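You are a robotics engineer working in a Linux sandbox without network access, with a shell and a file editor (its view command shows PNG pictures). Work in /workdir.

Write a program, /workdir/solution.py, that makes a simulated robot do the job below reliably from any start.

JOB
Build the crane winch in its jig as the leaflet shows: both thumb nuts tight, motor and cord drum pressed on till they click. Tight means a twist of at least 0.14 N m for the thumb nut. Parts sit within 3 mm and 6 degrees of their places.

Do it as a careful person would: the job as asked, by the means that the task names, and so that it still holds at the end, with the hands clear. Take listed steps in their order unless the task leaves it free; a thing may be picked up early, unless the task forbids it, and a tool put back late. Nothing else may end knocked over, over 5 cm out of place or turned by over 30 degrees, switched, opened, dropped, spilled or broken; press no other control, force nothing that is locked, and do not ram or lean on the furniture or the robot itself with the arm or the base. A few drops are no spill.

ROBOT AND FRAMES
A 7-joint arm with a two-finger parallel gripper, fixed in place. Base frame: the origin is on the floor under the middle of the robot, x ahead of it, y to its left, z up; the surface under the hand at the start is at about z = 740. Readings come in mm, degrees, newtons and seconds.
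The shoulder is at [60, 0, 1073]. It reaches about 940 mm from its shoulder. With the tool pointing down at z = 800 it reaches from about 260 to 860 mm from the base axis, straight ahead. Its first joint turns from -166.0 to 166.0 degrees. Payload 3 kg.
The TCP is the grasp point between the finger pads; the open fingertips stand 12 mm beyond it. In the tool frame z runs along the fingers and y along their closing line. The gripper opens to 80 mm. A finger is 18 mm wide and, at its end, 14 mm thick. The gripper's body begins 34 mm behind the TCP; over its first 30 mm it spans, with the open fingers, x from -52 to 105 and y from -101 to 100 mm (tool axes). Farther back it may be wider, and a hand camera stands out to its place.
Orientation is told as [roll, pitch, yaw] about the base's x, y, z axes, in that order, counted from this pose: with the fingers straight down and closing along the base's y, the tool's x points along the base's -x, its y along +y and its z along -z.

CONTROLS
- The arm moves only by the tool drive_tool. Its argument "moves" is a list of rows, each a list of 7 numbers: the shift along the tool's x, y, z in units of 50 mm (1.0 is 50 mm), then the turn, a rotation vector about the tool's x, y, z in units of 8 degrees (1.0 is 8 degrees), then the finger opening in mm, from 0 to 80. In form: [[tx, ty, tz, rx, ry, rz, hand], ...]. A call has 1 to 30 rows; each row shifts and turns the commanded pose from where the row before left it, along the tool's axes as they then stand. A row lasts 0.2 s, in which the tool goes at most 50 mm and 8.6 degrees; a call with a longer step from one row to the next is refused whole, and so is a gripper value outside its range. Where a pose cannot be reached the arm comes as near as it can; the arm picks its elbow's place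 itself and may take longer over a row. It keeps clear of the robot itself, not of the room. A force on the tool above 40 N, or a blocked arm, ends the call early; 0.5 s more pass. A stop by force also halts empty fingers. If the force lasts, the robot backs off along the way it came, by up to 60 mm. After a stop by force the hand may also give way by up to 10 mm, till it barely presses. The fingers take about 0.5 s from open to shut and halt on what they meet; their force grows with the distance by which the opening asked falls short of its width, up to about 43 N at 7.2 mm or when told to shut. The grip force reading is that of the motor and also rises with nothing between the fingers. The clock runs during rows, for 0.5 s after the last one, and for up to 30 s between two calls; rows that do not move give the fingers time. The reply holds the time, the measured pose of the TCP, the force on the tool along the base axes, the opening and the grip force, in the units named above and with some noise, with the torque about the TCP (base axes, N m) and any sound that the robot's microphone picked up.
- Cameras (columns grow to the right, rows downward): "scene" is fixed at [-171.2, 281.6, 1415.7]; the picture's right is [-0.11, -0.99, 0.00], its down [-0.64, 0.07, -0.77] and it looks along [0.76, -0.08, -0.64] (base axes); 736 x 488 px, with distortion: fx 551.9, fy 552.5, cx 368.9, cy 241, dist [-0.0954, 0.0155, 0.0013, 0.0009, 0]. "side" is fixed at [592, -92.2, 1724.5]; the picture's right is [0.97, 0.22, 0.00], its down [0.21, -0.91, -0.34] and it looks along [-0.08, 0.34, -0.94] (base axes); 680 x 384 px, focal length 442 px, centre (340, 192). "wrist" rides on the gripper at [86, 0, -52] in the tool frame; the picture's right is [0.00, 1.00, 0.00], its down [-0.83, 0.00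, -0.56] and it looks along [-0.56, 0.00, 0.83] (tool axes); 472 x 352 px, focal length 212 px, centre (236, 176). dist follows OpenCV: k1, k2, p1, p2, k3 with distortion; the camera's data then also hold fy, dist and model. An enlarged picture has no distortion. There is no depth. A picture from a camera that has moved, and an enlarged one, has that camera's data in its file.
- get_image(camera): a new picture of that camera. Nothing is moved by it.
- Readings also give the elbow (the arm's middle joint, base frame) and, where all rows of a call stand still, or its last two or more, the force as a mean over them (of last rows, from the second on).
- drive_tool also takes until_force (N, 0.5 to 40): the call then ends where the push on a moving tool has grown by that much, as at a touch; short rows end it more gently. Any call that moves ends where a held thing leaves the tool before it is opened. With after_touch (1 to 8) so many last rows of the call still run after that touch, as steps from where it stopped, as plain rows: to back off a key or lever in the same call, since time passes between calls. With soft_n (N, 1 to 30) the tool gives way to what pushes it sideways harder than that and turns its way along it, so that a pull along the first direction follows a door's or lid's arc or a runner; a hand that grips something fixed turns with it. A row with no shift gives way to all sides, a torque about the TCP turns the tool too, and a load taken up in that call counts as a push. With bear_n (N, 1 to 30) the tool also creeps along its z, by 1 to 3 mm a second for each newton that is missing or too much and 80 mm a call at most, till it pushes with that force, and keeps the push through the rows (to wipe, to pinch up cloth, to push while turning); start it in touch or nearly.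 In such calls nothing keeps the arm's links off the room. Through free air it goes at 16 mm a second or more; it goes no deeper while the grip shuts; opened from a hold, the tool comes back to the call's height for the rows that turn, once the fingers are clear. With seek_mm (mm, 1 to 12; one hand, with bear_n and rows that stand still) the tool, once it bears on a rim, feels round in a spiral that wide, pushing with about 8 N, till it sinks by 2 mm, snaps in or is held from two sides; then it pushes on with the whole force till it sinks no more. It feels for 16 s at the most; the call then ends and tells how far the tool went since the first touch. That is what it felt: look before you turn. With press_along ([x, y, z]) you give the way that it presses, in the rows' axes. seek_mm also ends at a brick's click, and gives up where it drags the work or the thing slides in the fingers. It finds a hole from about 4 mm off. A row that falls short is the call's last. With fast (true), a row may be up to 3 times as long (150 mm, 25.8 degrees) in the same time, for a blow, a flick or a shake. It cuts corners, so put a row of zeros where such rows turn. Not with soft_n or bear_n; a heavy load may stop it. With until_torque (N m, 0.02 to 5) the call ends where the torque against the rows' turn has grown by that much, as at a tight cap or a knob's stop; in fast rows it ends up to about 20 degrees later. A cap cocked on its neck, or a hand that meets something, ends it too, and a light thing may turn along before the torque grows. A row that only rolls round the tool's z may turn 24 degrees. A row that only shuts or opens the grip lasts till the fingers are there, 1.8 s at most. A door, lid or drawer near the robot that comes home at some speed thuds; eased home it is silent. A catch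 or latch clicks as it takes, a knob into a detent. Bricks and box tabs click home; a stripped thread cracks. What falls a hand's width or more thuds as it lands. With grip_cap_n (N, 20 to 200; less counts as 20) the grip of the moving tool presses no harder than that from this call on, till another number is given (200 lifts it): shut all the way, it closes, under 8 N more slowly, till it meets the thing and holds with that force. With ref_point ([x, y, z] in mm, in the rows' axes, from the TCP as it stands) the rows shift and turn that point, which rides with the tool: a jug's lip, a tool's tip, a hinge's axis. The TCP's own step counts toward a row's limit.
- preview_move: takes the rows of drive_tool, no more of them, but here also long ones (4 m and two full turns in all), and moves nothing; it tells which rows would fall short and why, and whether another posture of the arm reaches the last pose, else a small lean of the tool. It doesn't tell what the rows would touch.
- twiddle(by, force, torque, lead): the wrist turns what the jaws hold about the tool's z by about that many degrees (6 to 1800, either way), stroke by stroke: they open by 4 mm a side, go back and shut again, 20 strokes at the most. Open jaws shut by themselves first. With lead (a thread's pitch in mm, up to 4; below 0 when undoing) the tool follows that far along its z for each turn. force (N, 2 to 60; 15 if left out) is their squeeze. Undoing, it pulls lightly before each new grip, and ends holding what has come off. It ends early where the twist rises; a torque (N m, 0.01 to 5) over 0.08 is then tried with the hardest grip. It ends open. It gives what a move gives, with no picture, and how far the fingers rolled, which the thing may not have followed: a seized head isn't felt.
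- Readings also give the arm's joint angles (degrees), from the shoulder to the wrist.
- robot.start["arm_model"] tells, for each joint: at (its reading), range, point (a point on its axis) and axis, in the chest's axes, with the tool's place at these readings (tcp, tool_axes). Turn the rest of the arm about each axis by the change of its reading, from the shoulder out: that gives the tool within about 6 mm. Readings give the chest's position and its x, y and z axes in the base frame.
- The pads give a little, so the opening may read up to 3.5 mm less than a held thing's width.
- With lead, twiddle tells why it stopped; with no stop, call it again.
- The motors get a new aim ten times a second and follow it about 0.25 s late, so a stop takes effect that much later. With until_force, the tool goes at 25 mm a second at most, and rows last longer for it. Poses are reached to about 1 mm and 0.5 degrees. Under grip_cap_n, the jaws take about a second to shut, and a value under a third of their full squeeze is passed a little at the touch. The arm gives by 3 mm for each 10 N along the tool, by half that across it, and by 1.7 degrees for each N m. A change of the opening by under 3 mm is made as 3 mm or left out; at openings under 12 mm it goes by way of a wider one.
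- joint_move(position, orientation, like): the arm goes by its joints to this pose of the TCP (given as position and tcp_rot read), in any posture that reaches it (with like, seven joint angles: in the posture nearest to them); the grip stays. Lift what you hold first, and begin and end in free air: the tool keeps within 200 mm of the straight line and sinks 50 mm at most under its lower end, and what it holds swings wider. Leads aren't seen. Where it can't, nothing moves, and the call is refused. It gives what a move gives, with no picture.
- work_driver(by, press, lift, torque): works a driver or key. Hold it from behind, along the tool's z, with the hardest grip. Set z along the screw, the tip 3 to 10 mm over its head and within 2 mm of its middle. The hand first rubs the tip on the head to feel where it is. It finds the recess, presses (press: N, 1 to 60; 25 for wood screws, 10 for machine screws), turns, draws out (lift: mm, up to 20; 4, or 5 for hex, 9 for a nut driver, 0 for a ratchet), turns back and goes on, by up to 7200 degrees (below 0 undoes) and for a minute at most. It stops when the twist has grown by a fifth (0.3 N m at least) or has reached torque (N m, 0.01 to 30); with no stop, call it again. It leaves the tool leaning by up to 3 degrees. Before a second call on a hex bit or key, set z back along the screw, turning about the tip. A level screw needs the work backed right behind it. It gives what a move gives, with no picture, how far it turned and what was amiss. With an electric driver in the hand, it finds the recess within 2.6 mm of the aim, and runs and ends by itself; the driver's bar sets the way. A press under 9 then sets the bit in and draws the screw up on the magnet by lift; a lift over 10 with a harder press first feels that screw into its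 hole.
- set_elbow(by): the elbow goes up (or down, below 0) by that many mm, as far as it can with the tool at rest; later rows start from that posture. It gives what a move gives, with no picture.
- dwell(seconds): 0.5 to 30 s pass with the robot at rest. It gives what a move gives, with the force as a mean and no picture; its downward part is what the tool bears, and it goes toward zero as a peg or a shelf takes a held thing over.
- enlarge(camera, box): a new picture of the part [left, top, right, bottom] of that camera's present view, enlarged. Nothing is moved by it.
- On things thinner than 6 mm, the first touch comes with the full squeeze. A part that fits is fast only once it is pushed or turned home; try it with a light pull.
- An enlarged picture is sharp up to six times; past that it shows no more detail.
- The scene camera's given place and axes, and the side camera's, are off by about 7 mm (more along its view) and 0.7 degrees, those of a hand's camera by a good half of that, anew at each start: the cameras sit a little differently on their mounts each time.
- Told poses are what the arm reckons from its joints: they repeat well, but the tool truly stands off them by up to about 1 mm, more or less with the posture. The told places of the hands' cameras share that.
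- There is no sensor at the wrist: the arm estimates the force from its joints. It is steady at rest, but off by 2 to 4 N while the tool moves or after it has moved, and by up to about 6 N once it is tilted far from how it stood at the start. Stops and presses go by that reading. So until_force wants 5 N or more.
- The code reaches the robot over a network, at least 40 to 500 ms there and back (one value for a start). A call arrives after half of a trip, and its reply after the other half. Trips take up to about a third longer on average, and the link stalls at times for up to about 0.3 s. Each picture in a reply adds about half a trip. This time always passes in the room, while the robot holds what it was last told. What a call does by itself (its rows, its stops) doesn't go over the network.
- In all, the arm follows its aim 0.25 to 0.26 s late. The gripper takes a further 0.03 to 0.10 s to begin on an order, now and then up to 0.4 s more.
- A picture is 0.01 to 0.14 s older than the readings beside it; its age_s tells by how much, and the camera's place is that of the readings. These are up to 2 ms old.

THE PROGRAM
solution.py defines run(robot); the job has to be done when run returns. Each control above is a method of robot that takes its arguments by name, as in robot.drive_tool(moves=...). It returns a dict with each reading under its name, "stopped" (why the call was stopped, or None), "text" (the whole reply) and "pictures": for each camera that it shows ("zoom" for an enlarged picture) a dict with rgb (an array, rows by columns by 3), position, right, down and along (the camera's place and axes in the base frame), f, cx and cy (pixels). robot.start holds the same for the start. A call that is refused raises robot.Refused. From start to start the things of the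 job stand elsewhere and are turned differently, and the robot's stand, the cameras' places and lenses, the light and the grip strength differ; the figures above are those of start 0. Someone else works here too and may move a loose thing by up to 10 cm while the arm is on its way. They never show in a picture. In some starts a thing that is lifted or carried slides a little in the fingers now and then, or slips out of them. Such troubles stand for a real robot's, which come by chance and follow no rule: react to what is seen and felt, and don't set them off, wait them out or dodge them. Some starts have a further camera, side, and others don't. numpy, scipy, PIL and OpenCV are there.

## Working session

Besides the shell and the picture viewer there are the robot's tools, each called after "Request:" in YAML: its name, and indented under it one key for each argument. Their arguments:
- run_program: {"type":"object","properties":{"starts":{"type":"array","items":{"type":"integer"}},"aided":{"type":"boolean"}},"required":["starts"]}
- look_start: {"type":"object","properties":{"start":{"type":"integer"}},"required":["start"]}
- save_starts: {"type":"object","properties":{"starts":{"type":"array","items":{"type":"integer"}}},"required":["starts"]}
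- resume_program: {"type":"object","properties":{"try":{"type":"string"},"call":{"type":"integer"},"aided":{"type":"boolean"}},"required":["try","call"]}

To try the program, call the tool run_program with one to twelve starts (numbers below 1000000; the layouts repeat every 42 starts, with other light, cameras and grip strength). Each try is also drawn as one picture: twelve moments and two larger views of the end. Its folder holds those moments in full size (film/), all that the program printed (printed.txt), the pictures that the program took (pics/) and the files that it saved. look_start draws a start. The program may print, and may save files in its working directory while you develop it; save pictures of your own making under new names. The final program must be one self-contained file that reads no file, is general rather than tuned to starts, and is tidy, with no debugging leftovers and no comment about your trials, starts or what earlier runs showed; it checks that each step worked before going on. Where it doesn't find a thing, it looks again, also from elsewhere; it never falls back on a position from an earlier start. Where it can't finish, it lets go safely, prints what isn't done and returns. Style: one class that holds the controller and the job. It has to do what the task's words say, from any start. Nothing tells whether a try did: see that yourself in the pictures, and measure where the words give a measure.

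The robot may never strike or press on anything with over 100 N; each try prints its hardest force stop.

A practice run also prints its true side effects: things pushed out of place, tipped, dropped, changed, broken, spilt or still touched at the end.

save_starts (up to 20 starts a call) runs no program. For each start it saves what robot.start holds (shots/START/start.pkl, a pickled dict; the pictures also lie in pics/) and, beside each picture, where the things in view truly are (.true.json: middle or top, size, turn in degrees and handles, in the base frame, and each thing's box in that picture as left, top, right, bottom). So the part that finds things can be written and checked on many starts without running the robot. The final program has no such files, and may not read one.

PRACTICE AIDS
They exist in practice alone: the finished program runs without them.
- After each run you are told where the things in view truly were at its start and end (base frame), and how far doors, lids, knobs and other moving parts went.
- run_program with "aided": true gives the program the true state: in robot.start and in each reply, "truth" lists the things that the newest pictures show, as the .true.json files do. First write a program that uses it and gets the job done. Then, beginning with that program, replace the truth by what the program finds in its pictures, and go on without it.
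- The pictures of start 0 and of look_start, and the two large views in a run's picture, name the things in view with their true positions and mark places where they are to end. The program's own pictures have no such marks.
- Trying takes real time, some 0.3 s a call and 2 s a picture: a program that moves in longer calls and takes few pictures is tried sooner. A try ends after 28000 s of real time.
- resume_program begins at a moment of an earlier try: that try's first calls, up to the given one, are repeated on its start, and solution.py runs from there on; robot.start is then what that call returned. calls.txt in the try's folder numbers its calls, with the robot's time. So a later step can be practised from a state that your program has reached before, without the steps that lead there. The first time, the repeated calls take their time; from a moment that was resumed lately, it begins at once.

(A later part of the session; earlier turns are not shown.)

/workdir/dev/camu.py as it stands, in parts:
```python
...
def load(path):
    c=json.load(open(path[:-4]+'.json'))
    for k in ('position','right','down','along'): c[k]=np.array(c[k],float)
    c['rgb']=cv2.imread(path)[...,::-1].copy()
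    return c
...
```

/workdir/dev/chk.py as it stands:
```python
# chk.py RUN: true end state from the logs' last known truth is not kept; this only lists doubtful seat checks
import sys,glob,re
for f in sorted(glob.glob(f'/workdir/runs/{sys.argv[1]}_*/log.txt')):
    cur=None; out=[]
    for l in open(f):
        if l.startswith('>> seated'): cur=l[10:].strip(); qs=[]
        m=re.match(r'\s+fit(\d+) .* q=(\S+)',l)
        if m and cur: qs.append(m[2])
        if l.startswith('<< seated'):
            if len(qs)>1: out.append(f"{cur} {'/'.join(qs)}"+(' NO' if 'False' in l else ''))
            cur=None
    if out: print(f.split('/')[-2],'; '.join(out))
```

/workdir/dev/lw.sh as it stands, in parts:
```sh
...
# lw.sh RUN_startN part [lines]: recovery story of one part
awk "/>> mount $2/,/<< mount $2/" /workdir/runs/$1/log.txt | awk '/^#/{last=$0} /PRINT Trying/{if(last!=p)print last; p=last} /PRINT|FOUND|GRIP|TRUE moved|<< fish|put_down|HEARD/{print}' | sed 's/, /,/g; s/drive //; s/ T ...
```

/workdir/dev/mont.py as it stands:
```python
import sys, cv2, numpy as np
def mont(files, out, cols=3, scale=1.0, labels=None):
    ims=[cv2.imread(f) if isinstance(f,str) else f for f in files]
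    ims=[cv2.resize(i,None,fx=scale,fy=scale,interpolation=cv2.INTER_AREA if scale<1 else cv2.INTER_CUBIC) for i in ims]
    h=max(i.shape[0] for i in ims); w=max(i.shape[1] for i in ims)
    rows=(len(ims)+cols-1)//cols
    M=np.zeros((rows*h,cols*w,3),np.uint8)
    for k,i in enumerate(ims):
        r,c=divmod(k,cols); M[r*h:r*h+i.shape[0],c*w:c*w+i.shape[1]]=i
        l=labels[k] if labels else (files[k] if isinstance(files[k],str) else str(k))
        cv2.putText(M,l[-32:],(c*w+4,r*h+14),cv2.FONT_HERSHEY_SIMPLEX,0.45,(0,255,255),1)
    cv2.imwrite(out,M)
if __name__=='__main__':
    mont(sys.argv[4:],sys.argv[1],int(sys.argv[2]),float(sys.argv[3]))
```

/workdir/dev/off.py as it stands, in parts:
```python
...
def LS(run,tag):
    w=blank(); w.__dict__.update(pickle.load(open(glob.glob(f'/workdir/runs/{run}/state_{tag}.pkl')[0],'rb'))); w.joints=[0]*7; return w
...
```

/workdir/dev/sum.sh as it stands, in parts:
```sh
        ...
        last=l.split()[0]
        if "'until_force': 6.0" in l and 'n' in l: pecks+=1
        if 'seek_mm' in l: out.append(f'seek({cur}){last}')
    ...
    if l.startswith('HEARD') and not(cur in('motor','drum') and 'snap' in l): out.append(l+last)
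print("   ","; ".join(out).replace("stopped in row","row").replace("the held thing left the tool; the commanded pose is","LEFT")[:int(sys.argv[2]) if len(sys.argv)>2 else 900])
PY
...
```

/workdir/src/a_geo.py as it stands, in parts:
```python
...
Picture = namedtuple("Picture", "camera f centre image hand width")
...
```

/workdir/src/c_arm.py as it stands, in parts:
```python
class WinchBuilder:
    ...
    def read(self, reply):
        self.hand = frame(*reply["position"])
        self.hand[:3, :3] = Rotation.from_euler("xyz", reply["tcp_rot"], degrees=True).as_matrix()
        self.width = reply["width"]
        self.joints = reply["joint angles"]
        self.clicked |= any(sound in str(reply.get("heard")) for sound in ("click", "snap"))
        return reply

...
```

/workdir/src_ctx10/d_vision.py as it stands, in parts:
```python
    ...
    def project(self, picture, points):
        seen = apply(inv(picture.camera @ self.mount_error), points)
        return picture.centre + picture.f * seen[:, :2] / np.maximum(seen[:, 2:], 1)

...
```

Request:
run_program:
  starts: [168,169,170,171,172,173,174,175,183,185,186,187]
  aided: true

```text
start 168: the program ran to its end; ended at 867 s after 384 calls; force stops 0; side effects: none; picture: runs/042_start168/film.png
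truly, at the start (base frame, mm): winch case middle [340.0, 385.0, 763.0], turned 116.0 degrees; long shaft middle [783.0, 181.0, 775.0], turned 134.0 degrees; short shaft middle [814.0, 149.0, 763.0], turned 134.0 degrees; short shaft middle [845.0, 116.0, 763.0], turned 134.0 degrees; red gear middle [799.0, 93.0, 756.0], turned 134.0 degrees; green gear middle [844.0, 46.0, 756.0], turned 134.0 degrees; white gear middle [754.0, 140.0, 756.0], turned 134.0 degrees; bridge plate middle [484.0, 154.0, 746.0], turned -24.0 degrees; spacer middle [459.0, 289.0, 744.0], turned -106.0 degrees; thumb nut middle [523.0, 337.0, 747.0], turned -116.0 degrees; thumb nut middle [394.0, 102.0, 747.0], turned -180.0 degrees; winch motor middle [880.0, 76.0, 766.0], turned -46.0 degrees; cord drum middle [504.0, 5.0, 752.0], turned 17.0 degrees; centre column middle [224.0, 578.0, 801.0], turned -45.0 degrees; collar middle [161.0, 521.0, 744.0], turned 135.0 degrees; top knob middle [104.0, 479.0, 755.0], turned -45.0 degrees
truly, at the end (base frame, mm): winch case middle [596.0, 206.0, 773.0], turned -45.0 degrees; short shaft middle [585.0, 217.0, 770.0], turned 168.0 degrees; red gear middle [620.0, 182.0, 772.0], turned 121.0 degrees; green gear middle [602.0, 200.0, 772.0], turned 103.0 degrees; white gear middle [585.0, 217.0, 772.0], turned 90.0 degrees; bridge plate middle [599.0, 203.0, 789.0], turned -45.0 degrees; thumb nut middle [552.0, 250.0, 793.0], turned -158.0 degrees; thumb nut middle [647.0, 156.0, 793.0], turned 90.0 degrees; winch motor middle [571.0, 232.0, 796.0], turned -44.0 degrees; cord drum middle [621.0, 182.0, 807.0], turned 32.0 degrees; gear stand middle [813.0, 109.0, 749.0], turned -46.0 degrees; leaflet middle [853.0, 338.0, 873.0], turned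 -44.0 degrees
The winch is built.

start 169: the program ran to its end; ended at 754 s after 378 calls; force stops 0; side effects: none; picture: runs/042_start169/film.png
truly, at the start (base frame, mm): winch case middle [623.0, 72.0, 763.0], turned 4.0 degrees; long shaft middle [516.0, -389.0, 775.0], turned 82.0 degrees; red gear middle [456.0, -456.0, 756.0], turned 82.0 degrees; green gear middle [446.0, -520.0, 756.0], turned 82.0 degrees; white gear middle [465.0, -392.0, 756.0], turned 82.0 degrees; bridge plate middle [445.0, 153.0, 746.0], turned -105.0 degrees; spacer middle [290.0, 12.0, 744.0], turned 18.0 degrees; thumb nut middle [519.0, -46.0, 747.0], turned -49.0 degrees; thumb nut middle [310.0, -136.0, 747.0], turned -34.0 degrees; winch motor middle [492.0, -530.0, 766.0], turned -98.0 degrees; cord drum middle [330.0, -399.0, 752.0], turned -61.0 degrees; gear stand middle [475.0, -459.0, 749.0], turned -98.0 degrees
truly, at the end (base frame, mm): winch case middle [517.0, -175.0, 773.0], turned -90.0 degrees; short shaft middle [517.0, -160.0, 770.0], turned -168.0 degrees; red gear middle [517.0, -210.0, 772.0], turned 135.0 degrees; green gear middle [517.0, -184.0, 772.0], turned 135.0 degrees; white gear middle [517.0, -160.0, 772.0], turned 106.0 degrees; bridge plate middle [517.0, -180.0, 789.0], turned -90.0 degrees; spacer middle [517.0, -210.0, 790.0], turned -27.0 degrees; thumb nut middle [517.0, -113.0, 793.0], turned -92.0 degrees; thumb nut middle [517.0, -247.0, 793.0], turned -24.0 degrees; winch motor middle [517.0, -139.0, 796.0], turned -90.0 degrees; cord drum middle [517.0, -210.0, 807.0], turned 14.0 degrees; leaflet middle [719.0, -289.0, 873.0], turned -93.0 degrees; gear stand middle [475.0, -460.0, 749.0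], turned -98.0 degrees
Trying again: the right nut is not where it was.
The winch is built.

start 170: the program ran to its end; ended at 710 s after 372 calls; force stops 0; side effects: none; picture: runs/042_start170/film.png
truly, at the start (base frame, mm): winch case middle [522.0, 489.0, 763.0], turned -148.0 degrees; long shaft middle [818.0, 184.0, 775.0], turned 122.0 degrees; red gear middle [815.0, 94.0, 756.0], turned 122.0 degrees; green gear middle [850.0, 39.0, 756.0], turned 122.0 degrees; white gear middle [781.0, 149.0, 756.0], turned 122.0 degrees; bridge plate middle [332.0, 398.0, 746.0], turned -89.0 degrees; spacer middle [613.0, 397.0, 744.0], turned -62.0 degrees; thumb nut middle [687.0, 353.0, 747.0], turned -75.0 degrees; thumb nut middle [735.0, 305.0, 747.0], turned 123.0 degrees; winch motor middle [891.0, 61.0, 766.0], turned -58.0 degrees; cord drum middle [562.0, 18.0, 752.0], turned 18.0 degrees; collar middle [161.0, 592.0, 744.0], turned 135.0 degrees
truly, at the end (base frame, mm): winch case middle [596.0, 277.0, 773.0], turned -45.0 degrees; short shaft middle [602.0, 271.0, 771.0], turned -168.0 degrees; red gear middle [621.0, 252.0, 772.0], turned 163.0 degrees; green gear middle [603.0, 270.0, 772.0], turned 105.0 degrees; white gear middle [586.0, 288.0, 772.0], turned 150.0 degrees; bridge plate middle [600.0, 273.0, 789.0], turned -45.0 degrees; spacer middle [621.0, 252.0, 790.0], turned -47.0 degrees; thumb nut middle [647.0, 226.0, 793.0], turned -113.0 degrees; thumb nut middle [552.0, 321.0, 793.0], turned 157.0 degrees; winch motor middle [571.0, 302.0, 796.0], turned -45.0 degrees; cord drum middle [621.0, 252.0, 807.0], turned 3.0 degrees; leaflet middle [856.0, 421.0, 873.0], turned -43.0 degrees; gear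 stand middle [833.0, 106.0, 749.0], turned -58.0 degrees
The winch is built.

start 171: the program ran to its end; ended at 762 s after 379 calls; force stops 0; side effects: none; picture: runs/042_start171/film.png
truly, at the start (base frame, mm): winch case middle [15.0, 569.0, 763.0], turned -143.0 degrees; long shaft middle [457.0, 493.0, 775.0], turned -152.0 degrees; red gear middle [547.0, 483.0, 756.0], turned -152.0 degrees; green gear middle [604.0, 514.0, 756.0], turned -152.0 degrees; white gear middle [489.0, 453.0, 756.0], turned -152.0 degrees; bridge plate middle [333.0, 384.0, 746.0], turned -155.0 degrees; spacer middle [123.0, 350.0, 744.0], turned 141.0 degrees; thumb nut middle [133.0, 613.0, 747.0], turned 167.0 degrees; thumb nut middle [139.0, 572.0, 747.0], turned -114.0 degrees; winch motor middle [585.0, 557.0, 766.0], turned 28.0 degrees; cord drum middle [491.0, 306.0, 752.0], turned 165.0 degrees; leaflet middle [325.0, 793.0, 873.0], turned -2.0 degrees
truly, at the end (base frame, mm): winch case middle [275.0, 517.0, 773.0], turned 0.0 degrees; short shaft middle [260.0, 517.0, 770.0], turned 149.0 degrees; red gear middle [310.0, 518.0, 772.0], turned -106.0 degrees; green gear middle [284.0, 517.0, 772.0], turned -135.0 degrees; white gear middle [260.0, 517.0, 772.0], turned -135.0 degrees; bridge plate middle [280.0, 518.0, 789.0], turned 0.0 degrees; spacer middle [310.0, 518.0, 790.0], turned 126.0 degrees; thumb nut middle [347.0, 517.0, 793.0], turned 89.0 degrees; thumb nut middle [213.0, 517.0, 793.0], turned -70.0 degrees; winch motor middle [240.0, 517.0, 796.0], turned 1.0 degrees; cord drum middle [310.0, 518.0, 807.0], turned -165.0 degrees; gear stand middle [536.0, 502.0, 749.0], turned 28.0 degrees; leaflet middle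 [325.0, 793.0, 873.0], turned -2.0 degrees
Trying again: the right nut is not where it was.
The winch is built.

start 172: the program ran to its end; ended at 753 s after 381 calls; force stops 1, the hardest at 40 N; side effects: none; picture: runs/042_start172/film.png
truly, at the start (base frame, mm): winch case middle [658.0, 283.0, 763.0], turned 139.0 degrees; long shaft middle [739.0, 54.0, 775.0], turned 113.0 degrees; short shaft middle [756.0, 13.0, 763.0], turned 113.0 degrees; short shaft middle [774.0, -29.0, 763.0], turned 113.0 degrees; red gear middle [722.0, -35.0, 756.0], turned 113.0 degrees; green gear middle [747.0, -94.0, 756.0], turned 113.0 degrees; white gear middle [697.0, 25.0, 756.0], turned 113.0 degrees; bridge plate middle [424.0, 437.0, 746.0], turned -148.0 degrees; spacer middle [817.0, 115.0, 744.0], turned -101.0 degrees; thumb nut middle [452.0, 130.0, 747.0], turned -60.0 degrees; thumb nut middle [458.0, 310.0, 747.0], turned 60.0 degrees; winch motor middle [792.0, -79.0, 766.0], turned -67.0 degrees; cord drum middle [547.0, -3.0, 752.0], turned 100.0 degrees; gear stand middle [740.0, -27.0, 749.0], turned -67.0 degrees
truly, at the end (base frame, mm): winch case middle [596.0, 206.0, 773.0], turned -45.0 degrees; short shaft middle [602.0, 199.0, 770.0], turned 147.0 degrees; red gear middle [620.0, 181.0, 772.0], turned 104.0 degrees; green gear middle [602.0, 199.0, 772.0], turned 179.0 degrees; white gear middle [585.0, 216.0, 772.0], turned 149.0 degrees; bridge plate middle [600.0, 202.0, 789.0], turned -45.0 degrees; thumb nut middle [646.0, 155.0, 793.0], turned -141.0 degrees; thumb nut middle [552.0, 250.0, 793.0], turned -4.0 degrees; winch motor middle [571.0, 231.0, 796.0], turned -45.0 degrees; cord drum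 middle [621.0, 181.0, 807.0], turned 144.0 degrees; leaflet middle [803.0, 393.0, 873.0], turned -50.0 degrees; gear stand middle [741.0, -27.0, 749.0], turned -67.0 degrees
The winch is built.

start 173: the program ran to its end; ended at 658 s after 353 calls; force stops 0; side effects: none; picture: runs/042_start173/film.png
truly, at the start (base frame, mm): winch case middle [434.0, 438.0, 763.0], turned 113.0 degrees; long shaft middle [721.0, 144.0, 775.0], turned 115.0 degrees; red gear middle [708.0, 55.0, 756.0], turned 115.0 degrees; green gear middle [736.0, -4.0, 756.0], turned 115.0 degrees; white gear middle [680.0, 113.0, 756.0], turned 115.0 degrees; bridge plate middle [354.0, 254.0, 746.0], turned -165.0 degrees; spacer middle [473.0, 171.0, 744.0], turned 44.0 degrees; thumb nut middle [453.0, 55.0, 747.0], turned -98.0 degrees; thumb nut middle [684.0, 319.0, 747.0], turned -137.0 degrees; winch motor middle [780.0, 13.0, 766.0], turned -65.0 degrees; cord drum middle [428.0, 132.0, 752.0], turned -159.0 degrees; top knob middle [69.0, 514.0, 755.0], turned -45.0 degrees; centre column middle [189.0, 613.0, 801.0], turned -45.0 degrees; collar middle [125.0, 556.0, 744.0], turned 135.0 degrees; crown gear middle [5.0, 578.0, 748.0], turned -45.0 degrees
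truly, at the end (base frame, mm): winch case middle [560.0, 242.0, 773.0], turned -45.0 degrees; short shaft middle [549.0, 253.0, 770.0], turned -168.0 degrees; red gear middle [585.0, 217.0, 772.0], turned 106.0 degrees; green gear middle [567.0, 236.0, 772.0], turned -180.0 degrees; white gear middle [549.0, 253.0, 772.0], turned 150.0 degrees; bridge plate middle [564.0, 238.0, 789.0], turned -45.0 degrees; spacer middle [585.0, 217.0, 790.0], turned 89.0 degrees; thumb nut middle [516.0, 286.0, 793.0], turned -117.0 degrees; thumb nut middle [611.0, 191.0, 793.0], turned -153.0 degrees; winch motor middle [535.0, 267.0, 796.0], turned -45.0 degrees; cord drum middle [585.0, 217.0, 807.0], turned -159.0 degrees; gear stand middle [726.0, 63.0, 749.0], turned -65.0 degrees; leaflet middle [707.0, 484.0, 873.0], turned -42.0 degrees
The winch is built.

start 174: the program ran to its end; ended at 907 s after 397 calls; force stops 0; side effects: none; picture: runs/042_start174/film.png
truly, at the start (base frame, mm): winch case middle [484.0, 501.0, 763.0], turned -86.0 degrees; long shaft middle [788.0, 165.0, 775.0], turned 140.0 degrees; red gear middle [814.0, 79.0, 756.0], turned 140.0 degrees; green gear middle [864.0, 37.0, 756.0], turned 140.0 degrees; white gear middle [764.0, 120.0, 756.0], turned 140.0 degrees; bridge plate middle [384.0, 237.0, 746.0], turned 110.0 degrees; spacer middle [556.0, 195.0, 744.0], turned 146.0 degrees; thumb nut middle [477.0, 117.0, 747.0], turned 95.0 degrees; thumb nut middle [746.0, 34.0, 747.0], turned 11.0 degrees; winch motor middle [897.0, 72.0, 766.0], turned -40.0 degrees; cord drum middle [646.0, 337.0, 752.0], turned 37.0 degrees
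truly, at the end (base frame, mm): winch case middle [631.0, 242.0, 773.0], turned -45.0 degrees; short shaft middle [637.0, 236.0, 770.0], turned 146.0 degrees; red gear middle [656.0, 217.0, 772.0], turned -179.0 degrees; green gear middle [637.0, 236.0, 772.0], turned 120.0 degrees; white gear middle [621.0, 253.0, 772.0], turned 151.0 degrees; bridge plate middle [635.0, 239.0, 789.0], turned -45.0 degrees; thumb nut middle [587.0, 286.0, 793.0], turned 64.0 degrees; thumb nut middle [682.0, 192.0, 793.0], turned -59.0 degrees; winch motor middle [606.0, 267.0, 796.0], turned -45.0 degrees; cord drum middle [656.0, 217.0, 807.0], turned 8.0 degrees; leaflet middle [849.0, 353.0, 873.0], turned -38.0 degrees; gear stand middle [827.0, 95.0, 749.0], turned -39.0 degrees
Trying again: the bridge slipped out of the fingers.
The winch is built.

start 175: the program ran to its end; ended at 806 s after 383 calls; force stops 0; side effects: none; picture: runs/042_start175/film.png
truly, at the start (base frame, mm): winch case middle [85.0, 537.0, 763.0], turned -27.0 degrees; long shaft middle [494.0, 589.0, 775.0], turned -168.0 degrees; short shaft middle [538.0, 598.0, 763.0], turned -168.0 degrees; short shaft middle [582.0, 608.0, 763.0], turned -168.0 degrees; red gear middle [577.0, 555.0, 756.0], turned -168.0 degrees; green gear middle [641.0, 569.0, 756.0], turned -168.0 degrees; white gear middle [514.0, 542.0, 756.0], turned -168.0 degrees; bridge plate middle [91.0, 356.0, 746.0], turned 17.0 degrees; spacer middle [261.0, 286.0, 744.0], turned 25.0 degrees; thumb nut middle [397.0, 415.0, 747.0], turned -114.0 degrees; thumb nut middle [387.0, 294.0, 747.0], turned -129.0 degrees; winch motor middle [634.0, 616.0, 766.0], turned 12.0 degrees; cord drum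 middle [303.0, 378.0, 752.0], turned -99.0 degrees; leaflet middle [219.0, 773.0, 873.0], turned -1.0 degrees; gear stand middle [573.0, 575.0, 749.0], turned 12.0 degrees
truly, at the end (base frame, mm): winch case middle [326.0, 517.0, 773.0], turned 0.0 degrees; short shaft middle [311.0, 516.0, 770.0], turned -148.0 degrees; red gear middle [361.0, 517.0, 772.0], turned 118.0 degrees; green gear middle [335.0, 516.0, 772.0], turned 164.0 degrees; white gear middle [311.0, 516.0, 772.0], turned -164.0 degrees; bridge plate middle [331.0, 517.0, 789.0], turned 0.0 degrees; spacer middle [361.0, 517.0, 790.0], turned 25.0 degrees; thumb nut middle [264.0, 517.0, 793.0], turned -97.0 degrees; thumb nut middle [398.0, 516.0, 793.0], turned -157.0 degrees; winch motor middle [290.0, 517.0, 796.0], turned 1.0 degrees; cord drum middle [361.0, 517.0, 807.0], turned -99.0 degrees; gear stand middle [574.0, 575.0, 749.0], turned 12.0 degrees; leaflet middle [219.0, 773.0, 873.0], turned -1.0 degrees
Trying again: the red gear slipped out of the fingers.
Trying again: the right nut is not where it was.
The winch is built.

start 183: the program ran to its end; ended at 682 s after 373 calls; force stops 0; side effects: none; picture: runs/042_start183/film.png
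truly, at the start (base frame, mm): winch case middle [511.0, 361.0, 763.0], turned 135.0 degrees; long shaft middle [826.0, 75.0, 775.0], turned 125.0 degrees; short shaft middle [851.0, 39.0, 763.0], turned 125.0 degrees; short shaft middle [877.0, 2.0, 763.0], turned 125.0 degrees; red gear middle [827.0, -15.0, 756.0], turned 125.0 degrees; green gear middle [865.0, -68.0, 756.0], turned 125.0 degrees; white gear middle [790.0, 39.0, 756.0], turned 125.0 degrees; bridge plate middle [476.0, 179.0, 746.0], turned 124.0 degrees; spacer middle [769.0, 259.0, 744.0], turned 91.0 degrees; thumb nut middle [559.0, 84.0, 747.0], turned 6.0 degrees; thumb nut middle [606.0, -34.0, 747.0], turned -110.0 degrees; winch motor middle [905.0, -44.0, 766.0], turned -55.0 degrees; cord drum middle [713.0, -111.0, 752.0], turned -7.0 degrees
truly, at the end (base frame, mm): winch case middle [666.0, 207.0, 773.0], turned -45.0 degrees; short shaft middle [673.0, 201.0, 770.0], turned 145.0 degrees; red gear middle [691.0, 182.0, 772.0], turned 135.0 degrees; green gear middle [673.0, 201.0, 772.0], turned 103.0 degrees; white gear middle [656.0, 218.0, 772.0], turned 149.0 degrees; bridge plate middle [670.0, 204.0, 789.0], turned -45.0 degrees; thumb nut middle [717.0, 156.0, 793.0], turned -68.0 degrees; thumb nut middle [622.0, 251.0, 793.0], turned -120.0 degrees; winch motor middle [641.0, 233.0, 796.0], turned -46.0 degrees; cord drum middle [691.0, 183.0, 807.0], turned -53.0 degrees; leaflet middle [761.0, 472.0, 873.0], turned -48.0 degrees; gear stand middle [844.0, -2.0, 749.0], turned -55.0 degrees
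The winch is built.

start 185: the program ran to its end; ended at 707 s after 387 calls; force stops 0; side effects: none; picture: runs/042_start185/film.png
truly, at the start (base frame, mm): winch case middle [411.0, 543.0, 763.0], turned -33.0 degrees; long shaft middle [637.0, 135.0, 775.0], turned 143.0 degrees; short shaft middle [673.0, 108.0, 763.0], turned 143.0 degrees; short shaft middle [708.0, 81.0, 763.0], turned 143.0 degrees; red gear middle [666.0, 50.0, 756.0], turned 143.0 degrees; green gear middle [718.0, 10.0, 756.0], turned 143.0 degrees; white gear middle [614.0, 90.0, 756.0], turned 143.0 degrees; bridge plate middle [366.0, 282.0, 746.0], turned 147.0 degrees; spacer middle [673.0, 220.0, 744.0], turned 176.0 degrees; thumb nut middle [454.0, 297.0, 747.0], turned -4.0 degrees; thumb nut middle [694.0, 271.0, 747.0], turned 32.0 degrees; winch motor middle [749.0, 46.0, 766.0], turned -37.0 degrees; cord drum middle [849.0, 160.0, 752.0], turned 163.0 degrees; centre column middle [189.0, 684.0, 801.0], turned -45.0 degrees; collar middle [125.0, 627.0, 744.0], turned 135.0 degrees
truly, at the end (base frame, mm): winch case middle [560.0, 313.0, 773.0], turned -45.0 degrees; short shaft middle [550.0, 324.0, 770.0], turned 78.0 degrees; red gear middle [585.0, 289.0, 772.0], turned -152.0 degrees; green gear middle [567.0, 307.0, 772.0], turned -180.0 degrees; white gear middle [550.0, 324.0, 772.0], turned 164.0 degrees; bridge plate middle [564.0, 309.0, 789.0], turned -44.0 degrees; spacer middle [585.0, 289.0, 790.0], turned -169.0 degrees; thumb nut middle [516.0, 357.0, 793.0], turned 45.0 degrees; thumb nut middle [611.0, 262.0, 793.0], turned 9.0 degrees; winch motor middle [535.0, 338.0, 796.0], turned -45.0 degrees; cord drum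 middle [585.0, 288.0, 807.0], turned 148.0 degrees; leaflet middle [659.0, 544.0, 873.0], turned -43.0 degrees; gear stand middle [678.0, 65.0, 749.0], turned -37.0 degrees
The winch is built.

start 186: the program ran to its end; ended at 1662 s after 648 calls; force stops 0; side effects: none; picture: runs/042_start186/film.png
truly, at the start (base frame, mm): winch case middle [482.0, 508.0, 763.0], turned -57.0 degrees; long shaft middle [800.0, 100.0, 775.0], turned 134.0 degrees; red gear middle [817.0, 12.0, 756.0], turned 134.0 degrees; green gear middle [862.0, -35.0, 756.0], turned 134.0 degrees; white gear middle [772.0, 58.0, 756.0], turned 134.0 degrees; bridge plate middle [366.0, 353.0, 746.0], turned 160.0 degrees; spacer middle [577.0, 314.0, 744.0], turned 5.0 degrees; thumb nut middle [770.0, 205.0, 747.0], turned -89.0 degrees; thumb nut middle [475.0, 94.0, 747.0], turned -71.0 degrees; winch motor middle [898.0, -4.0, 766.0], turned -46.0 degrees; cord drum middle [612.0, -1.0, 752.0], turned 91.0 degrees
truly, at the end (base frame, mm): winch case middle [667.0, 207.0, 773.0], turned -45.0 degrees; short shaft middle [656.0, 217.0, 770.0], turned 169.0 degrees; red gear middle [691.0, 182.0, 772.0], turned 180.0 degrees; green gear middle [673.0, 200.0, 772.0], turned 116.0 degrees; white gear middle [656.0, 217.0, 772.0], turned 147.0 degrees; bridge plate middle [670.0, 203.0, 789.0], turned -45.0 degrees; thumb nut middle [717.0, 156.0, 793.0], turned 69.0 degrees; thumb nut middle [623.0, 250.0, 793.0], turned -110.0 degrees; winch motor middle [642.0, 232.0, 796.0], turned -45.0 degrees; cord drum middle [691.0, 182.0, 807.0], turned 106.0 degrees; gear stand middle [833.0, 28.0, 749.0], turned -46.0 degrees; leaflet middle [1074.0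, 149.0, 873.0], turned -17.0 degrees
Trying again: the case slipped out of the fingers.
Trying again: the case does not go in.
Trying again: the right nut is not where it was.
The winch is built.

start 187: the program ran to its end; ended at 718 s after 371 calls; force stops 0; side effects: none; picture: runs/042_start187/film.png
truly, at the start (base frame, mm): winch case middle [101.0, 567.0, 763.0], turned 160.0 degrees; long shaft middle [511.0, 517.0, 775.0], turned 156.0 degrees; red gear middle [560.0, 441.0, 756.0], turned 156.0 degrees; green gear middle [619.0, 415.0, 756.0], turned 156.0 degrees; white gear middle [500.0, 468.0, 756.0], turned 156.0 degrees; bridge plate middle [66.0, 383.0, 746.0], turned -80.0 degrees; spacer middle [497.0, 306.0, 744.0], turned -31.0 degrees; thumb nut middle [268.0, 398.0, 747.0], turned 13.0 degrees; thumb nut middle [267.0, 324.0, 747.0], turned 62.0 degrees; winch motor middle [641.0, 457.0, 766.0], turned -24.0 degrees; cord drum middle [396.0, 616.0, 752.0], turned -90.0 degrees; centre column middle [-200.0, 517.0, 801.0], turned 0.0 degrees; collar middle [-205.0, 432.0, 744.0], turned 180.0 degrees; top knob middle [-215.0, 362.0, 755.0], turned 0.0 degrees
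truly, at the end (base frame, mm): winch case middle [325.0, 517.0, 773.0], turned 0.0 degrees; short shaft middle [334.0, 517.0, 770.0], turned -169.0 degrees; short shaft middle [310.0, 517.0, 770.0], turned -102.0 degrees; red gear middle [360.0, 517.0, 772.0], turned -179.0 degrees; green gear middle [334.0, 517.0, 772.0], turned -135.0 degrees; white gear middle [310.0, 517.0, 772.0], turned -164.0 degrees; bridge plate middle [330.0, 517.0, 789.0], turned 0.0 degrees; spacer middle [360.0, 517.0, 790.0], turned 0.0 degrees; thumb nut middle [263.0, 517.0, 793.0], turned -33.0 degrees; thumb nut middle [397.0, 517.0, 793.0], turned -7.0 degrees; winch motor middle [290.0, 517.0, 796.0], turned 1.0 degrees; cord drum middle [360.0, 517.0, 807.0], turned -76.0 degrees; gear stand middle [567.0, 461.0, 749.0], turned -24.0 degrees; leaflet middle [345.0, 777.0, 873.0], turned -3.0 degrees
The winch is built.
```

```bash
cd /workdir; python dev/chk.py 042; dev/sum.sh 042 260 | grep -v "^==" | cut -c5-; F='s/, /,/g; s/drive //; s/ T [-0-9.]* w/ w/; s/ j3\/7 [-0-9.]* [-0-9.]*//; s/: the force on the tool changed.*//; s/until_force/uf/; s/stopped in row/STOP/'
for s in 169 171 175; do grep -B3 "right nut is not where" runs/042_start$s/log.txt | sed "$F" | cut -c1-130 | grep -v PRINT; done; grep -B4 -A2 "limit at" runs/042_start172/log.txt | sed "$F" | cut -c1-140
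```

```text
042_start169 middle shaft 0.56/0.56; drum 0.55/0.42/0.43
042_start170 left shaft 0.56/0.57; drum 0.57/0.57
042_start174 spacer 0.57/0.57
042_start183 left shaft 0.54/0.57
042_start187 middle shaft 0.56/0.43/0.65
grip34.8
grip33.6; the right nut is not where it was.#247; search right nut#251
grip30.4
grip36.8; the right nut is not where it was.#256; search right nut#258
search case#19; grip23.7
grip42.2
grip31.3; STOP#183:row 5: LEFT; the bridge slipped out of the fingers.#183; put_down#183; comb bridge#186; FOUND bridge at [-177.5, -177.3, 7.0] tilt 0.0 yaw 157
grip36.0; STOP#111:row 9: LEFT; the red gear slipped out of the fingers.#111; comb red gear#113; FOUND red gear at [130.6, 17.1, 10.6] tilt 9.3 yaw -166; the right nut is not where it was.#252; search right nut#254
grip43.7; reach#285; reach#286; reach#289; reach#290; reach#293; reach#294; reach#297
grip36.6; insert motor  gap 1.0 x3
search case#19; grip43.0; STOP#36:row 7: LEFT; the case slipped out of the fingers.#36; put_down#36; comb case#44; FOUND case at [-304.2, 67.0, 22.9] tilt 0.0 yaw 172; the case does not go in.#263; put_down#263; comb case#268; FOUND case at [-96.5, -137.9, 22.2] tilt 0.0 yaw -165; the right nut is not where it was.#513; search right nut#515; reach#573
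grip22.0
#247 t475 n10  p [-45.47,-207.74,54.0] [-0.2,0.1,180.0] F [2.3,-0.1,3.2] w 35.9 g 0.1  
    TRUE moved thumb nut [19.4,-221.6,6.8] yaw 60.1 tilt 0
   fit119 left nut q=0.00 d [-6.02,-17.14,0.38,0.0,-0.0,-1.74] at [-52.02,-225.14,0.38] -1.7 tilt 0.0
#256 t514 n8  p [-150.7,98.09,53.7] [-0.1,-0.1,-164.9] F [0.7,-0.9,1.9] w 36.0 g 0.0  
    TRUE moved thumb nut [-226.2,147.3,7.1] yaw 168.8 tilt 0
   fit110 left nut q=0.07 d [-4.9,0.47,0.16,-0.0,-0.0,-0.87] at [-154.9,98.47,0.16] -0.9 tilt 0.0
#252 t527 n11  p [56.22,-219.73,53.7] [-0.2,-0.1,165.5] F [1.7,2.5,-0.2] w 35.6 g 0.1  
    TRUE moved thumb nut [100.2,-189.5,6.7] yaw -130.1 tilt 0
   fit112 left nut q=0.06 d [-1.1,-10.53,0.05,-0.0,-0.0,-2.79] at [54.9,-230.53,0.05] -2.8 tilt 0.0
#3 t6 n6  p [-170.0,-215.24,269.7] [-0.2,7.8,89.9] F [-1.0,1.4,-1.5] w 80.0 g 0.0  
#5 t9 n12  p [190.0,-215.14,269.9] [0.0,7.9,90.0] F [-1.5,2.6,1.4] w 80.0 g 0.2  
#7 t14 n16  p [-0.28,1.0,45.0] [0.2,0.0,89.9] F [-0.3,0.4,-1.0] w 19.9 g 0.0  
#8 t16 n5  p [-0.56,0.29,27.8] [0.2,0.0,89.9] F [0.5,1.5,0.5] w 19.9 g 0.0  
#9 t18 n17 {'uf': 6.0} p [-0.21,0.36,22.7] [0.1,0.0,89.9] F [-0.5,-0.1,0.6] w 19.9 g 0.1 STOP 9: the force on the tool passed its limit at 4
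#10 t19 n1  p [0.15,0.58,62.0] [0.2,0.2,89.9] F [-0.9,0.5,-1.0] w 79.8 g 0.1  {'stops so far': '1,the hardest at 40 N'}
#11 t24 n18  p [40.03,0.66,114.6] [-0.1,14.9,0.1] F [-1.4,0.1,1.3] w 79.8 g 0.1  {'stops so far': '1,the hardest at 40 N'}
```

```bash
cd /workdir; F='s/, /,/g; s/drive //; s/ T [-0-9.]* w/ w/; s/ j3\/7 [-0-9.]* [-0-9.]*//; s/: the force on the tool changed.*//; s/until_force/uf/; s/stopped in row/STOP/; s/ F \[[^]]*\]//'
awk '/^#3[3-9] /,/^#44 /' runs/042_start186/log.txt | sed "$F" | cut -c1-120 | head -14; echo ...; awk '/FOUND case at \[-304/,0' runs/042_start186/log.txt | sed "$F" | uniq | cut -c1-135 | head -48 | tail -44; grep "^#28[56] " runs/042_start183/log.txt | cut -c1-260
```

```text
#34 t121 n3  p [-340.55,79.44,16.0] [-0.1,-9.8,167.8] w 55.2 g 43.0  
<< pick case  
>> insert case
#35 t123 n7  p [-340.55,79.58,50.5] [-0.1,-9.8,167.8] w 55.2 g 42.9  
#36 t125 n18  p [-174.85,41.19,51.0] [-0.4,-10.0,173.9] w 3.4 g 42.8 STOP 7: the held thing left the tool; the commanded
PRINT Trying again: the case slipped out of the fingers.
>> put_down
#37 t128 n4  p [-174.78,41.54,76.3] [-0.4,-9.8,173.8] w 3.4 g 43.2  
#38 t130 n9  p [-275.2,60.98,50.5] [-0.1,-9.8,180.3] w 3.4 g 42.8  
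#39 t131 n3  p [-275.06,61.41,50.4] [-0.4,-9.8,180.4] w 3.4 g 43.3  
#40 t133 n25 {'uf': 6} p [-275.14,61.9,45.3] [-0.6,-9.8,180.5] w 3.4 g 42.9 STOP 6
#41 t135 n22 {'uf': 9} p [-274.36,62.68,45.5] [-0.6,-9.7,180.4] w 3.4 g 43.0 STOP 4
#42 t136 n22 {'uf': 12} p [-274.36,62.82,45.5] [-0.6,-9.7,180.4] w 3.4 g 43.9 STOP 5
<< put_down  
...
#152 t720 n30  p [-310.66,66.98,87.6] [0.2,0.0,172.4] w 71.9 g 0.0  
#153 t721 n1  p [-310.51,66.98,87.9] [0.2,0.0,172.3] w 71.9 g 0.0  
#154 t722 n3  p [-308.75,67.91,85.5] [-0.2,0.0,172.7] w 71.9 g 0.0  
   fit12 case q=0.43 d [-0.23,0.09,-0.02,-0.0,-0.0,-0.11] at [-308.84,67.55,-0.06] 172.4 tilt 0.0
=== STATE grip155 after call 155
   GRIP case at [-303.9,66.9,22.8] tilt 0.0 yaw 172 pitch -0 roll -0 wrist -35 in-hand tilt 0 hold [0.0,0.0,13.8] (72,56) 2.0s
#156 t726 n4  p [-308.54,68.26,34.0] [-0.2,-0.1,172.7] w 71.9 g 0.2  
#157 t728 n6 {'uf': 10} p [-308.19,68.19,13.9] [-0.2,-0.1,172.7] w 71.9 g 0.1  
   fit13 case q=0.37 d [-0.34,-0.02,-0.01,-0.0,0.0,0.02] at [-308.5,67.52,-0.07] 172.4 tilt 0.0
#159 t730 n3  p [-308.11,68.12,13.9] [-0.2,-0.1,172.7] w 55.5 g 42.8  
<< pick case  
>> insert case
#160 t732 n7  p [-307.9,67.91,48.8] [-0.2,0.0,172.7] w 55.5 g 42.1  
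#161 t738 n25  p [0.61,1.43,42.9] [0.0,0.0,0.7] w 55.5 g 42.6  
    TRUE in hand [40.9,0.3,5.5] tilt 4 mine [-4.6,-0.0,8.9] tilt 0.2
    TRUE moved thumb nut [112.8,49.9,6.4] yaw -125.8 tilt 0
    TRUE moved leaflet [213.1,240.6,132.4] yaw 32.2 tilt 0
    TRUE in hand [40.9,0.3,5.5] tilt 4 mine [-4.6,-0.0,8.9] tilt 0.2
   fit14 case q=0.23 d [0.02,-0.42,1.47,-0.58,-0.02,-0.72] at [0.93,0.9,30.4] -0.3 tilt 0.4
   fit15 case q=0.41 d [-0.0,0.03,-0.28,0.36,4.26,0.32] at [-0.15,1.58,28.67] 0.7 tilt 4.4
   fit16 case q=0.40 d [-2.6,0.01,-0.08,0.46,4.17,0.28] at [-2.72,1.55,28.87] 0.7 tilt 4.3
   fit17 case q=0.40 d [0.29,0.07,12.71,0.16,4.2,0.31] at [-0.79,1.6,28.69] 0.7 tilt 4.3
   fit18 jig q=0.96 d [-0.19,-0.14,-0.02,-0.0,-0.08,-0.01] at [-0.19,-0.14,-0.02] -0.0 tilt 0.1
#164 t741 n4  p [0.12,1.07,33.6] [-0.3,-4.1,0.2] w 55.5 g 42.8  
    TRUE in hand [41.3,0.3,5.9] tilt 0 mine [-4.0,-0.1,9.0] tilt 0.4
    TRUE in hand [41.2,0.3,4.9] tilt 0 mine [-4.0,-0.1,9.0] tilt 0.4
   fit19 case q=0.39 d [-0.02,0.13,0.22,0.01,0.03,-0.06] at [0.36,1.3,19.57] 0.2 tilt 0.4
   fit20 case q=0.35 d [0.0,-0.35,1.43,0.1,1.24,0.43] at [0.08,0.83,20.77] 0.6 tilt 1.5
   fit21 case q=0.42 d [-2.23,-0.07,0.09,0.45,-0.16,0.01] at [-1.81,1.19,19.45] 0.2 tilt 0.7
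   fit22 case q=0.34 d [0.41,-0.13,14.37,-0.22,1.18,0.39] at [0.24,0.92,20.71] 0.6 tilt 1.4
   fit23 jig q=0.81 d [-0.15,0.07,0.09,0.01,-0.03,0.05] at [-0.35,-0.07,0.07] 0.0 tilt 0.1
#167 t745 n7  p [-0.01,-0.49,33.1] [-0.3,-4.1,0.2] w 55.5 g 43.5  
#168 t747 n7  p [-0.79,0.29,33.2] [-0.3,-4.1,0.2] w 55.5 g 43.1  
#169 t749 n7 {'uf': 6.0} p [-0.65,0.43,28.9] [-0.1,-5.1,0.2] w 55.5 g 42.9  
#170 t750 n3  p [-0.93,-0.42,34.2] [-0.3,-4.1,0.2] w 55.5 g 42.7  
#171 t752 n3  p [-0.02,0.22,33.6] [-0.6,-4.9,0.2] w 55.5 g 42.9  
    TRUE in hand [40.9,0.4,6.3] tilt 2 mine [-3.9,0.1,9.2] tilt 0.5
   fit24 case q=0.44 d [-0.08,0.01,0.38,-0.04,-0.56,-0.04] at [0.5,0.24,19.74] 0.2 tilt 1.1
   fit25 case q=0.36 d [-0.0,-0.08,2.35,0.14,1.12,-0.05] at [0.14,0.19,21.7] 0.1 tilt 0.6
   fit26 case q=0.42 d [-2.09,-0.04,0.19,0.15,-0.92,-0.06] at [-1.42,0.22,19.54] 0.1 tilt 1.5
   fit27 case q=0.41 d [-0.13,0.04,13.27,-0.09,-0.8,-0.04] at [0.69,0.24,19.64] 0.2 tilt 1.3
   fit28 jig q=0.85 d [0.02,0.25,0.15,0.01,0.01,0.03] at [-0.33,0.18,0.21] 0.1 tilt 0.1
#174 t756 n8 {'uf': 6.0} p [-0.09,0.57,28.3] [-0.4,-5.6,0.2] w 55.5 g 43.2  
#175 t757 n5 {'uf': 6} p [-0.58,0.64,27.0] [-0.4,-5.5,0.0] w 55.5 g 42.9 STOP 3
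#285 t563 drive n29  p [195.37, -3.6, 108.8] [-0.3, 19.5, 87.1] F [-0.8, -0.7, -2.5] T 0.12 w 30.7 g 0.1 j3/7 -10.2 -35.0  {'out of reach, approached as far as the arm can': 'row 13 (row 13: the arm is stretched; short by 5.0 mm and 2.'}
#286 t564 drive n15  p [198.62, -5.0, 108.6] [0.0, 20.2, 90.7] F [-0.4, 1.0, 0.3] T 0.23 w 30.7 g 0.0 j3/7 -10.8 -38.6  {'out of reach, approached as far as the arm can': 'row 1 (row 1: the arm is stretched; short by 7.0 mm and 3.0 '}
```

```bash
cd /workdir; awk '/>> comb case/,/<< comb case/' runs/042_start186/log.txt | grep "REC\|fit\|TRUE moved winch" | sed 's/, /,/g; s/ d \[[^]]*\]//' | cut -c1-110 | awk '/3d|fit|TRUE/' | head -14; grep -h "TRUE moved leaflet" runs/04[02]*/log.txt | head -3; python - <<'EOF'
exec(open('dev/off.py').read())
ims=[]
fs=sorted(glob.glob('runs/042_start186/o*.pkl'))[1:3]
w=LS('042_start186','survey')
for f in fs:
    p=pickle.load(open(f,'rb'))[0]; p=Picture(*p)._replace(image=cv2.imdecode(p[3],1).astype('f4'))
    im=np.clip(p.image,0,255).astype('u1')[...,::-1].copy()
    for uv in w.project(p,w.leaflet[w.leaflet[:,2]<w.floor[2,3]+45]): cv2.circle(im,tuple(np.int32(uv)),1,(0,0,255),-1)
    ims.append(im[::-1,::-1])
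r=sorted(glob.glob('runs/042_start186/r*.jpg'))[0]; ims.append(cv2.imread(r)[:,:472])
cv2.imwrite('dev/m1.png',np.hstack(ims))
EOF
```

```text
    TRUE moved winch case [-348.4,72.0,22.4] yaw -7.8 tilt 0
   REC r50 case 3d [-282.0,63.0,20.0] score 0.15 at [-304.9,68.3,24.0] tilt 0.8 yaw 173 15.0s
   fit10 case q=0.47 at [-308.94,67.72,-0.06] 172.5 tilt 0.3
   fit11 case q=0.40 at [-309.81,67.85,-0.03] -7.6 tilt 0.2
    TRUE moved winch case [-96.4,-138.4,22.4] yaw -164.8 tilt 0
   REC r275 case 3d [-142.0,-151.0,20.0] score 0.28 at [-114.8,-144.2,22.7] tilt 1.2 yaw 16 16.5s
   fit101 case q=0.53 at [-110.62,-141.86,-0.62] 15.2 tilt 0.5
   fit102 case q=0.50 at [-108.8,-141.37,-0.72] -164.8 tilt 0.6
   REC r281 case 3d [-115.0,-143.0,20.0] score 0.38 at [-96.5,-137.6,22.7] tilt 0.9 yaw -165 16.3s
   fit103 case q=0.82 at [-101.19,-139.27,-0.51] -164.7 tilt 0.4
   fit104 case q=0.66 at [-101.25,-139.21,-0.63] 15.3 tilt 0.4
   REC r287 case 3d [-96.0,-138.0,20.0] score 0.38 at [-96.4,-138.1,21.3] tilt 1.3 yaw -165 17.5s
   fit105 case q=0.73 at [-101.27,-139.01,-0.71] -164.8 tilt 0.5
   fit106 case q=0.58 at [-101.36,-138.92,-0.83] 15.2 tilt 0.4
    TRUE moved leaflet [213.1, 240.6, 132.4] yaw 32.2 tilt 0
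    TRUE moved leaflet [335.4, 239.0, 132.4] yaw 33.2 tilt 0
    TRUE moved leaflet [322.6, 248.8, 132.4] yaw 28.2 tilt 0
```

View /workdir/dev/m1.png

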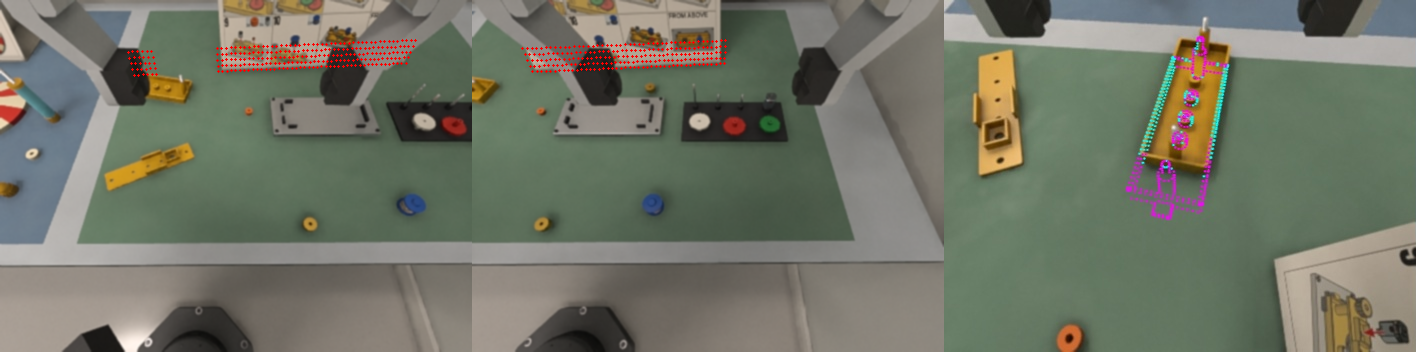

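```bash
cd /workdir; F='s/, /,/g; s/drive //; s/ T [-0-9.]* w/ w/; s/: the force on the tool changed.*//; s/until_force/uf/; s/stopped in row/STOP/; s/ w [0-9.]* g [0-9.]*//'
grep -n "TRUE moved leaflet" runs/04[02]*/log.txt | cut -c1-120; awk '/^#44 /,/^#152 /' runs/042_start186/log.txt | grep "^#" | sed "$F" | cut -c1-120 | awk '{print $1,$3,$5,$6,$8,$10,$11,$12,$13,$14}' | sed 's/\.[0-9]*//g' | tr '\n' ';' ; ls runs/042_start186/film
```

```text
runs/042_start186/log.txt:192:    TRUE moved leaflet [213.1, 240.6, 132.4] yaw 32.2 tilt 0
runs/042_start186/log.txt:812:    TRUE moved leaflet [335.4, 239.0, 132.4] yaw 33.2 tilt 0
runs/042_start186/log.txt:911:    TRUE moved leaflet [322.6, 248.8, 132.4] yaw 28.2 tilt 0
#44 n5 [-274,62,89] [-0,-9,180] [-1,1,0] 31 -85   ;#45 n7 [-228,67,175] [0,-0,185] [0,2,0] 31 -87   ;#47 n15 [-286,8,176] [0,0,85] [0,2,-0] 18 10   ;#49 n25 [-278,116,175] [0,-0,-94] [-1,3,-1] 43 -157   ;#51 n10 [-295,34,177] [-0,29,-114] [2,1,-2] 26 -99   ;#53 n4 [-337,31,176] [-0,29,-114] [-0,2,-1] 27 -94   ;#55 n6 [-217,37,176] [0,29,-134] [-0,2,-2] 22 -89   ;#57 n6 [-338,141,176] [0,29,-114] [0,1,-0] 28 -105   ;#59 n6 [-217,148,175] [0,30,-134] [-2,2,-1] 22 -97   ;#61 n9 [-346,-92,176] [0,30,-134] [0,4,-2] 28 -72   ;#63 n6 [-222,-83,176] [0,29,205] [0,2,-2] 21 -70   ;#65 n7 [-91,46,176] [0,29,205] [-3,3,-2] 16 -85   ;#67 n5 [-86,147,176] [0,29,-134] [-1,0,-2] 20 -110   ;#69 n8 [-92,-82,176] [0,29,205] [-0,1,-3] 14 -80   ;#71 n10 [-345,-222,177] [-0,29,225] [0,0,-1] 26 -76   ;#73 n6 [-221,-213,177] [0,29,205] [-0,3,-3] 19 -73   ;#75 n6 [-95,-203,177] [0,29,185] [-0,1,-1] 13 -68   ;#77 n10 [34,57,176] [0,29,185] [-1,1,-0] 15 -83   ;#79 n8 [43,148,175] [-0,29,225] [1,2,-1] 24 -125   ;#81 n8 [37,-82,176] [0,29,205] [-1,2,-1] 14 -93   ;#83 n5 [34,-201,177] [0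,29,185] [-1,2,-2] 10 -77   ;#85 n10 [164,58,175] [0,29,185] [-0,2,-1] 14 -96   ;#86 n3 [163,57,177] [0,29,185] [-1,3,-1] 14 -96   ;#88 n8 [172,148,177] [-0,30,225] [0,1,-2] 27 -143   ;#90 n8 [167,-82,178] [-0,30,205] [-0,1,-1] 16 -110   ;#92 n5 [164,-202,177] [0,30,185] [-0,3,-2] 9 -90   ;#94 n10 [297,47,177] [0,29,205] [-1,2,-1] 21 -133   ;#96 n7 [283,127,169] [0,40,225] [-1,2,-2] 26 -154   ;#98 n10 [294,-72,177] [0,30,185] [-0,3,-2] 13 -108   ;#100 n6 [293,-202,177] [0,30,185] [-2,4,-2] 10 -109   ;#102 n19 [-283,50,180] [0,15,85] [-1,2,-0] 24 12   ;#104 n15 [-313,60,179] [-0,14,185] [0,2,1] 34 -65   ;#106 n15 [-196,47,180] [0,14,85] [-0,2,-1] 20 4   ;#108 n18 [-271,174,171] [0,-0,185] [0,2,0] 36 -82   ;#110 n17 [-199,115,171] [0,-0,85] [2,2,-1] 22 7   ;#112 n18 [-312,-69,179] [-0,14,185] [-0,2,-1] 40 -65   ;#114 n15 [-195,-82,180] [0,14,85] [-1,1,-0] 26 0   ;#116 n15 [-53,61,180] [0,15,185] [-0,2,-2] 31 -87   ;#118 n18 [-69,116,171] [-0,0,85] [-1,3,-2] 19 -4   ;#120 n18 [-53,-68,180] [-0,15,185] [-0,2,-2] 32 -90   ;#122 n15 [-326,-212,181] [-0,14,85] [-0,2,-2] 45 -0   ;#124 n15 [-182,-199,180] [0,15,185] [-1,2,-0] 26 -92   ;#126 n15 [-65,-211,180] [0,14,85] [0,2,-2] 23 -19   ;#128 n15 [77,61,180] [-0,14,185] [-0,3,-2] 30 -99   ;#130 n20 [41,121,171] [0,0,65] [-0,1,-1] 18 6   ;#132 n18 [76,-72,180] [0,15,165] [-0,4,-1] 29 -83   ;#134 n15 [59,-210,180] [0,15,65] [1,3,-1] 18 -11   ;#136 n20 [205,65,180] [0,15,205] [-0,2,-2] 33 -133   ;#138 n8 [172,148,178] [0,30,225] [-1,2,-3] 31 -142   ;#140 n18 [201,-79,181] [0,14,125] [-0,3,-2] 19 -60   ;#142 n15 [184,-204,180] [0,15,25] [-0,3,-1] 9 13   ;#144 n28 [296,46,177] [0,30,205] [-0,2,-2] 27 -130   ;#146 n7 [282,128,169] [-0,40,225] [-2,1,-1] 32 -152   ;#148 n26 [320,-123,172] [0,0,85] [-0,0,-2] 24 -39   ;#150 n18 [313,-197,180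] [-0,15,-15] [0,3,-0] 12 45   ;#152 n30 [-310,66,87] [0,0,172] [-2,3,-3] 43 -54   ;00_0s.png
01_60s.png
02_113s.png
03_180s.png
04_285s.png
05_371s.png
06_544s.png
07_691s.png
08_950s.png
09_1301s.png
10_1446s.png
11_1662s.png
```

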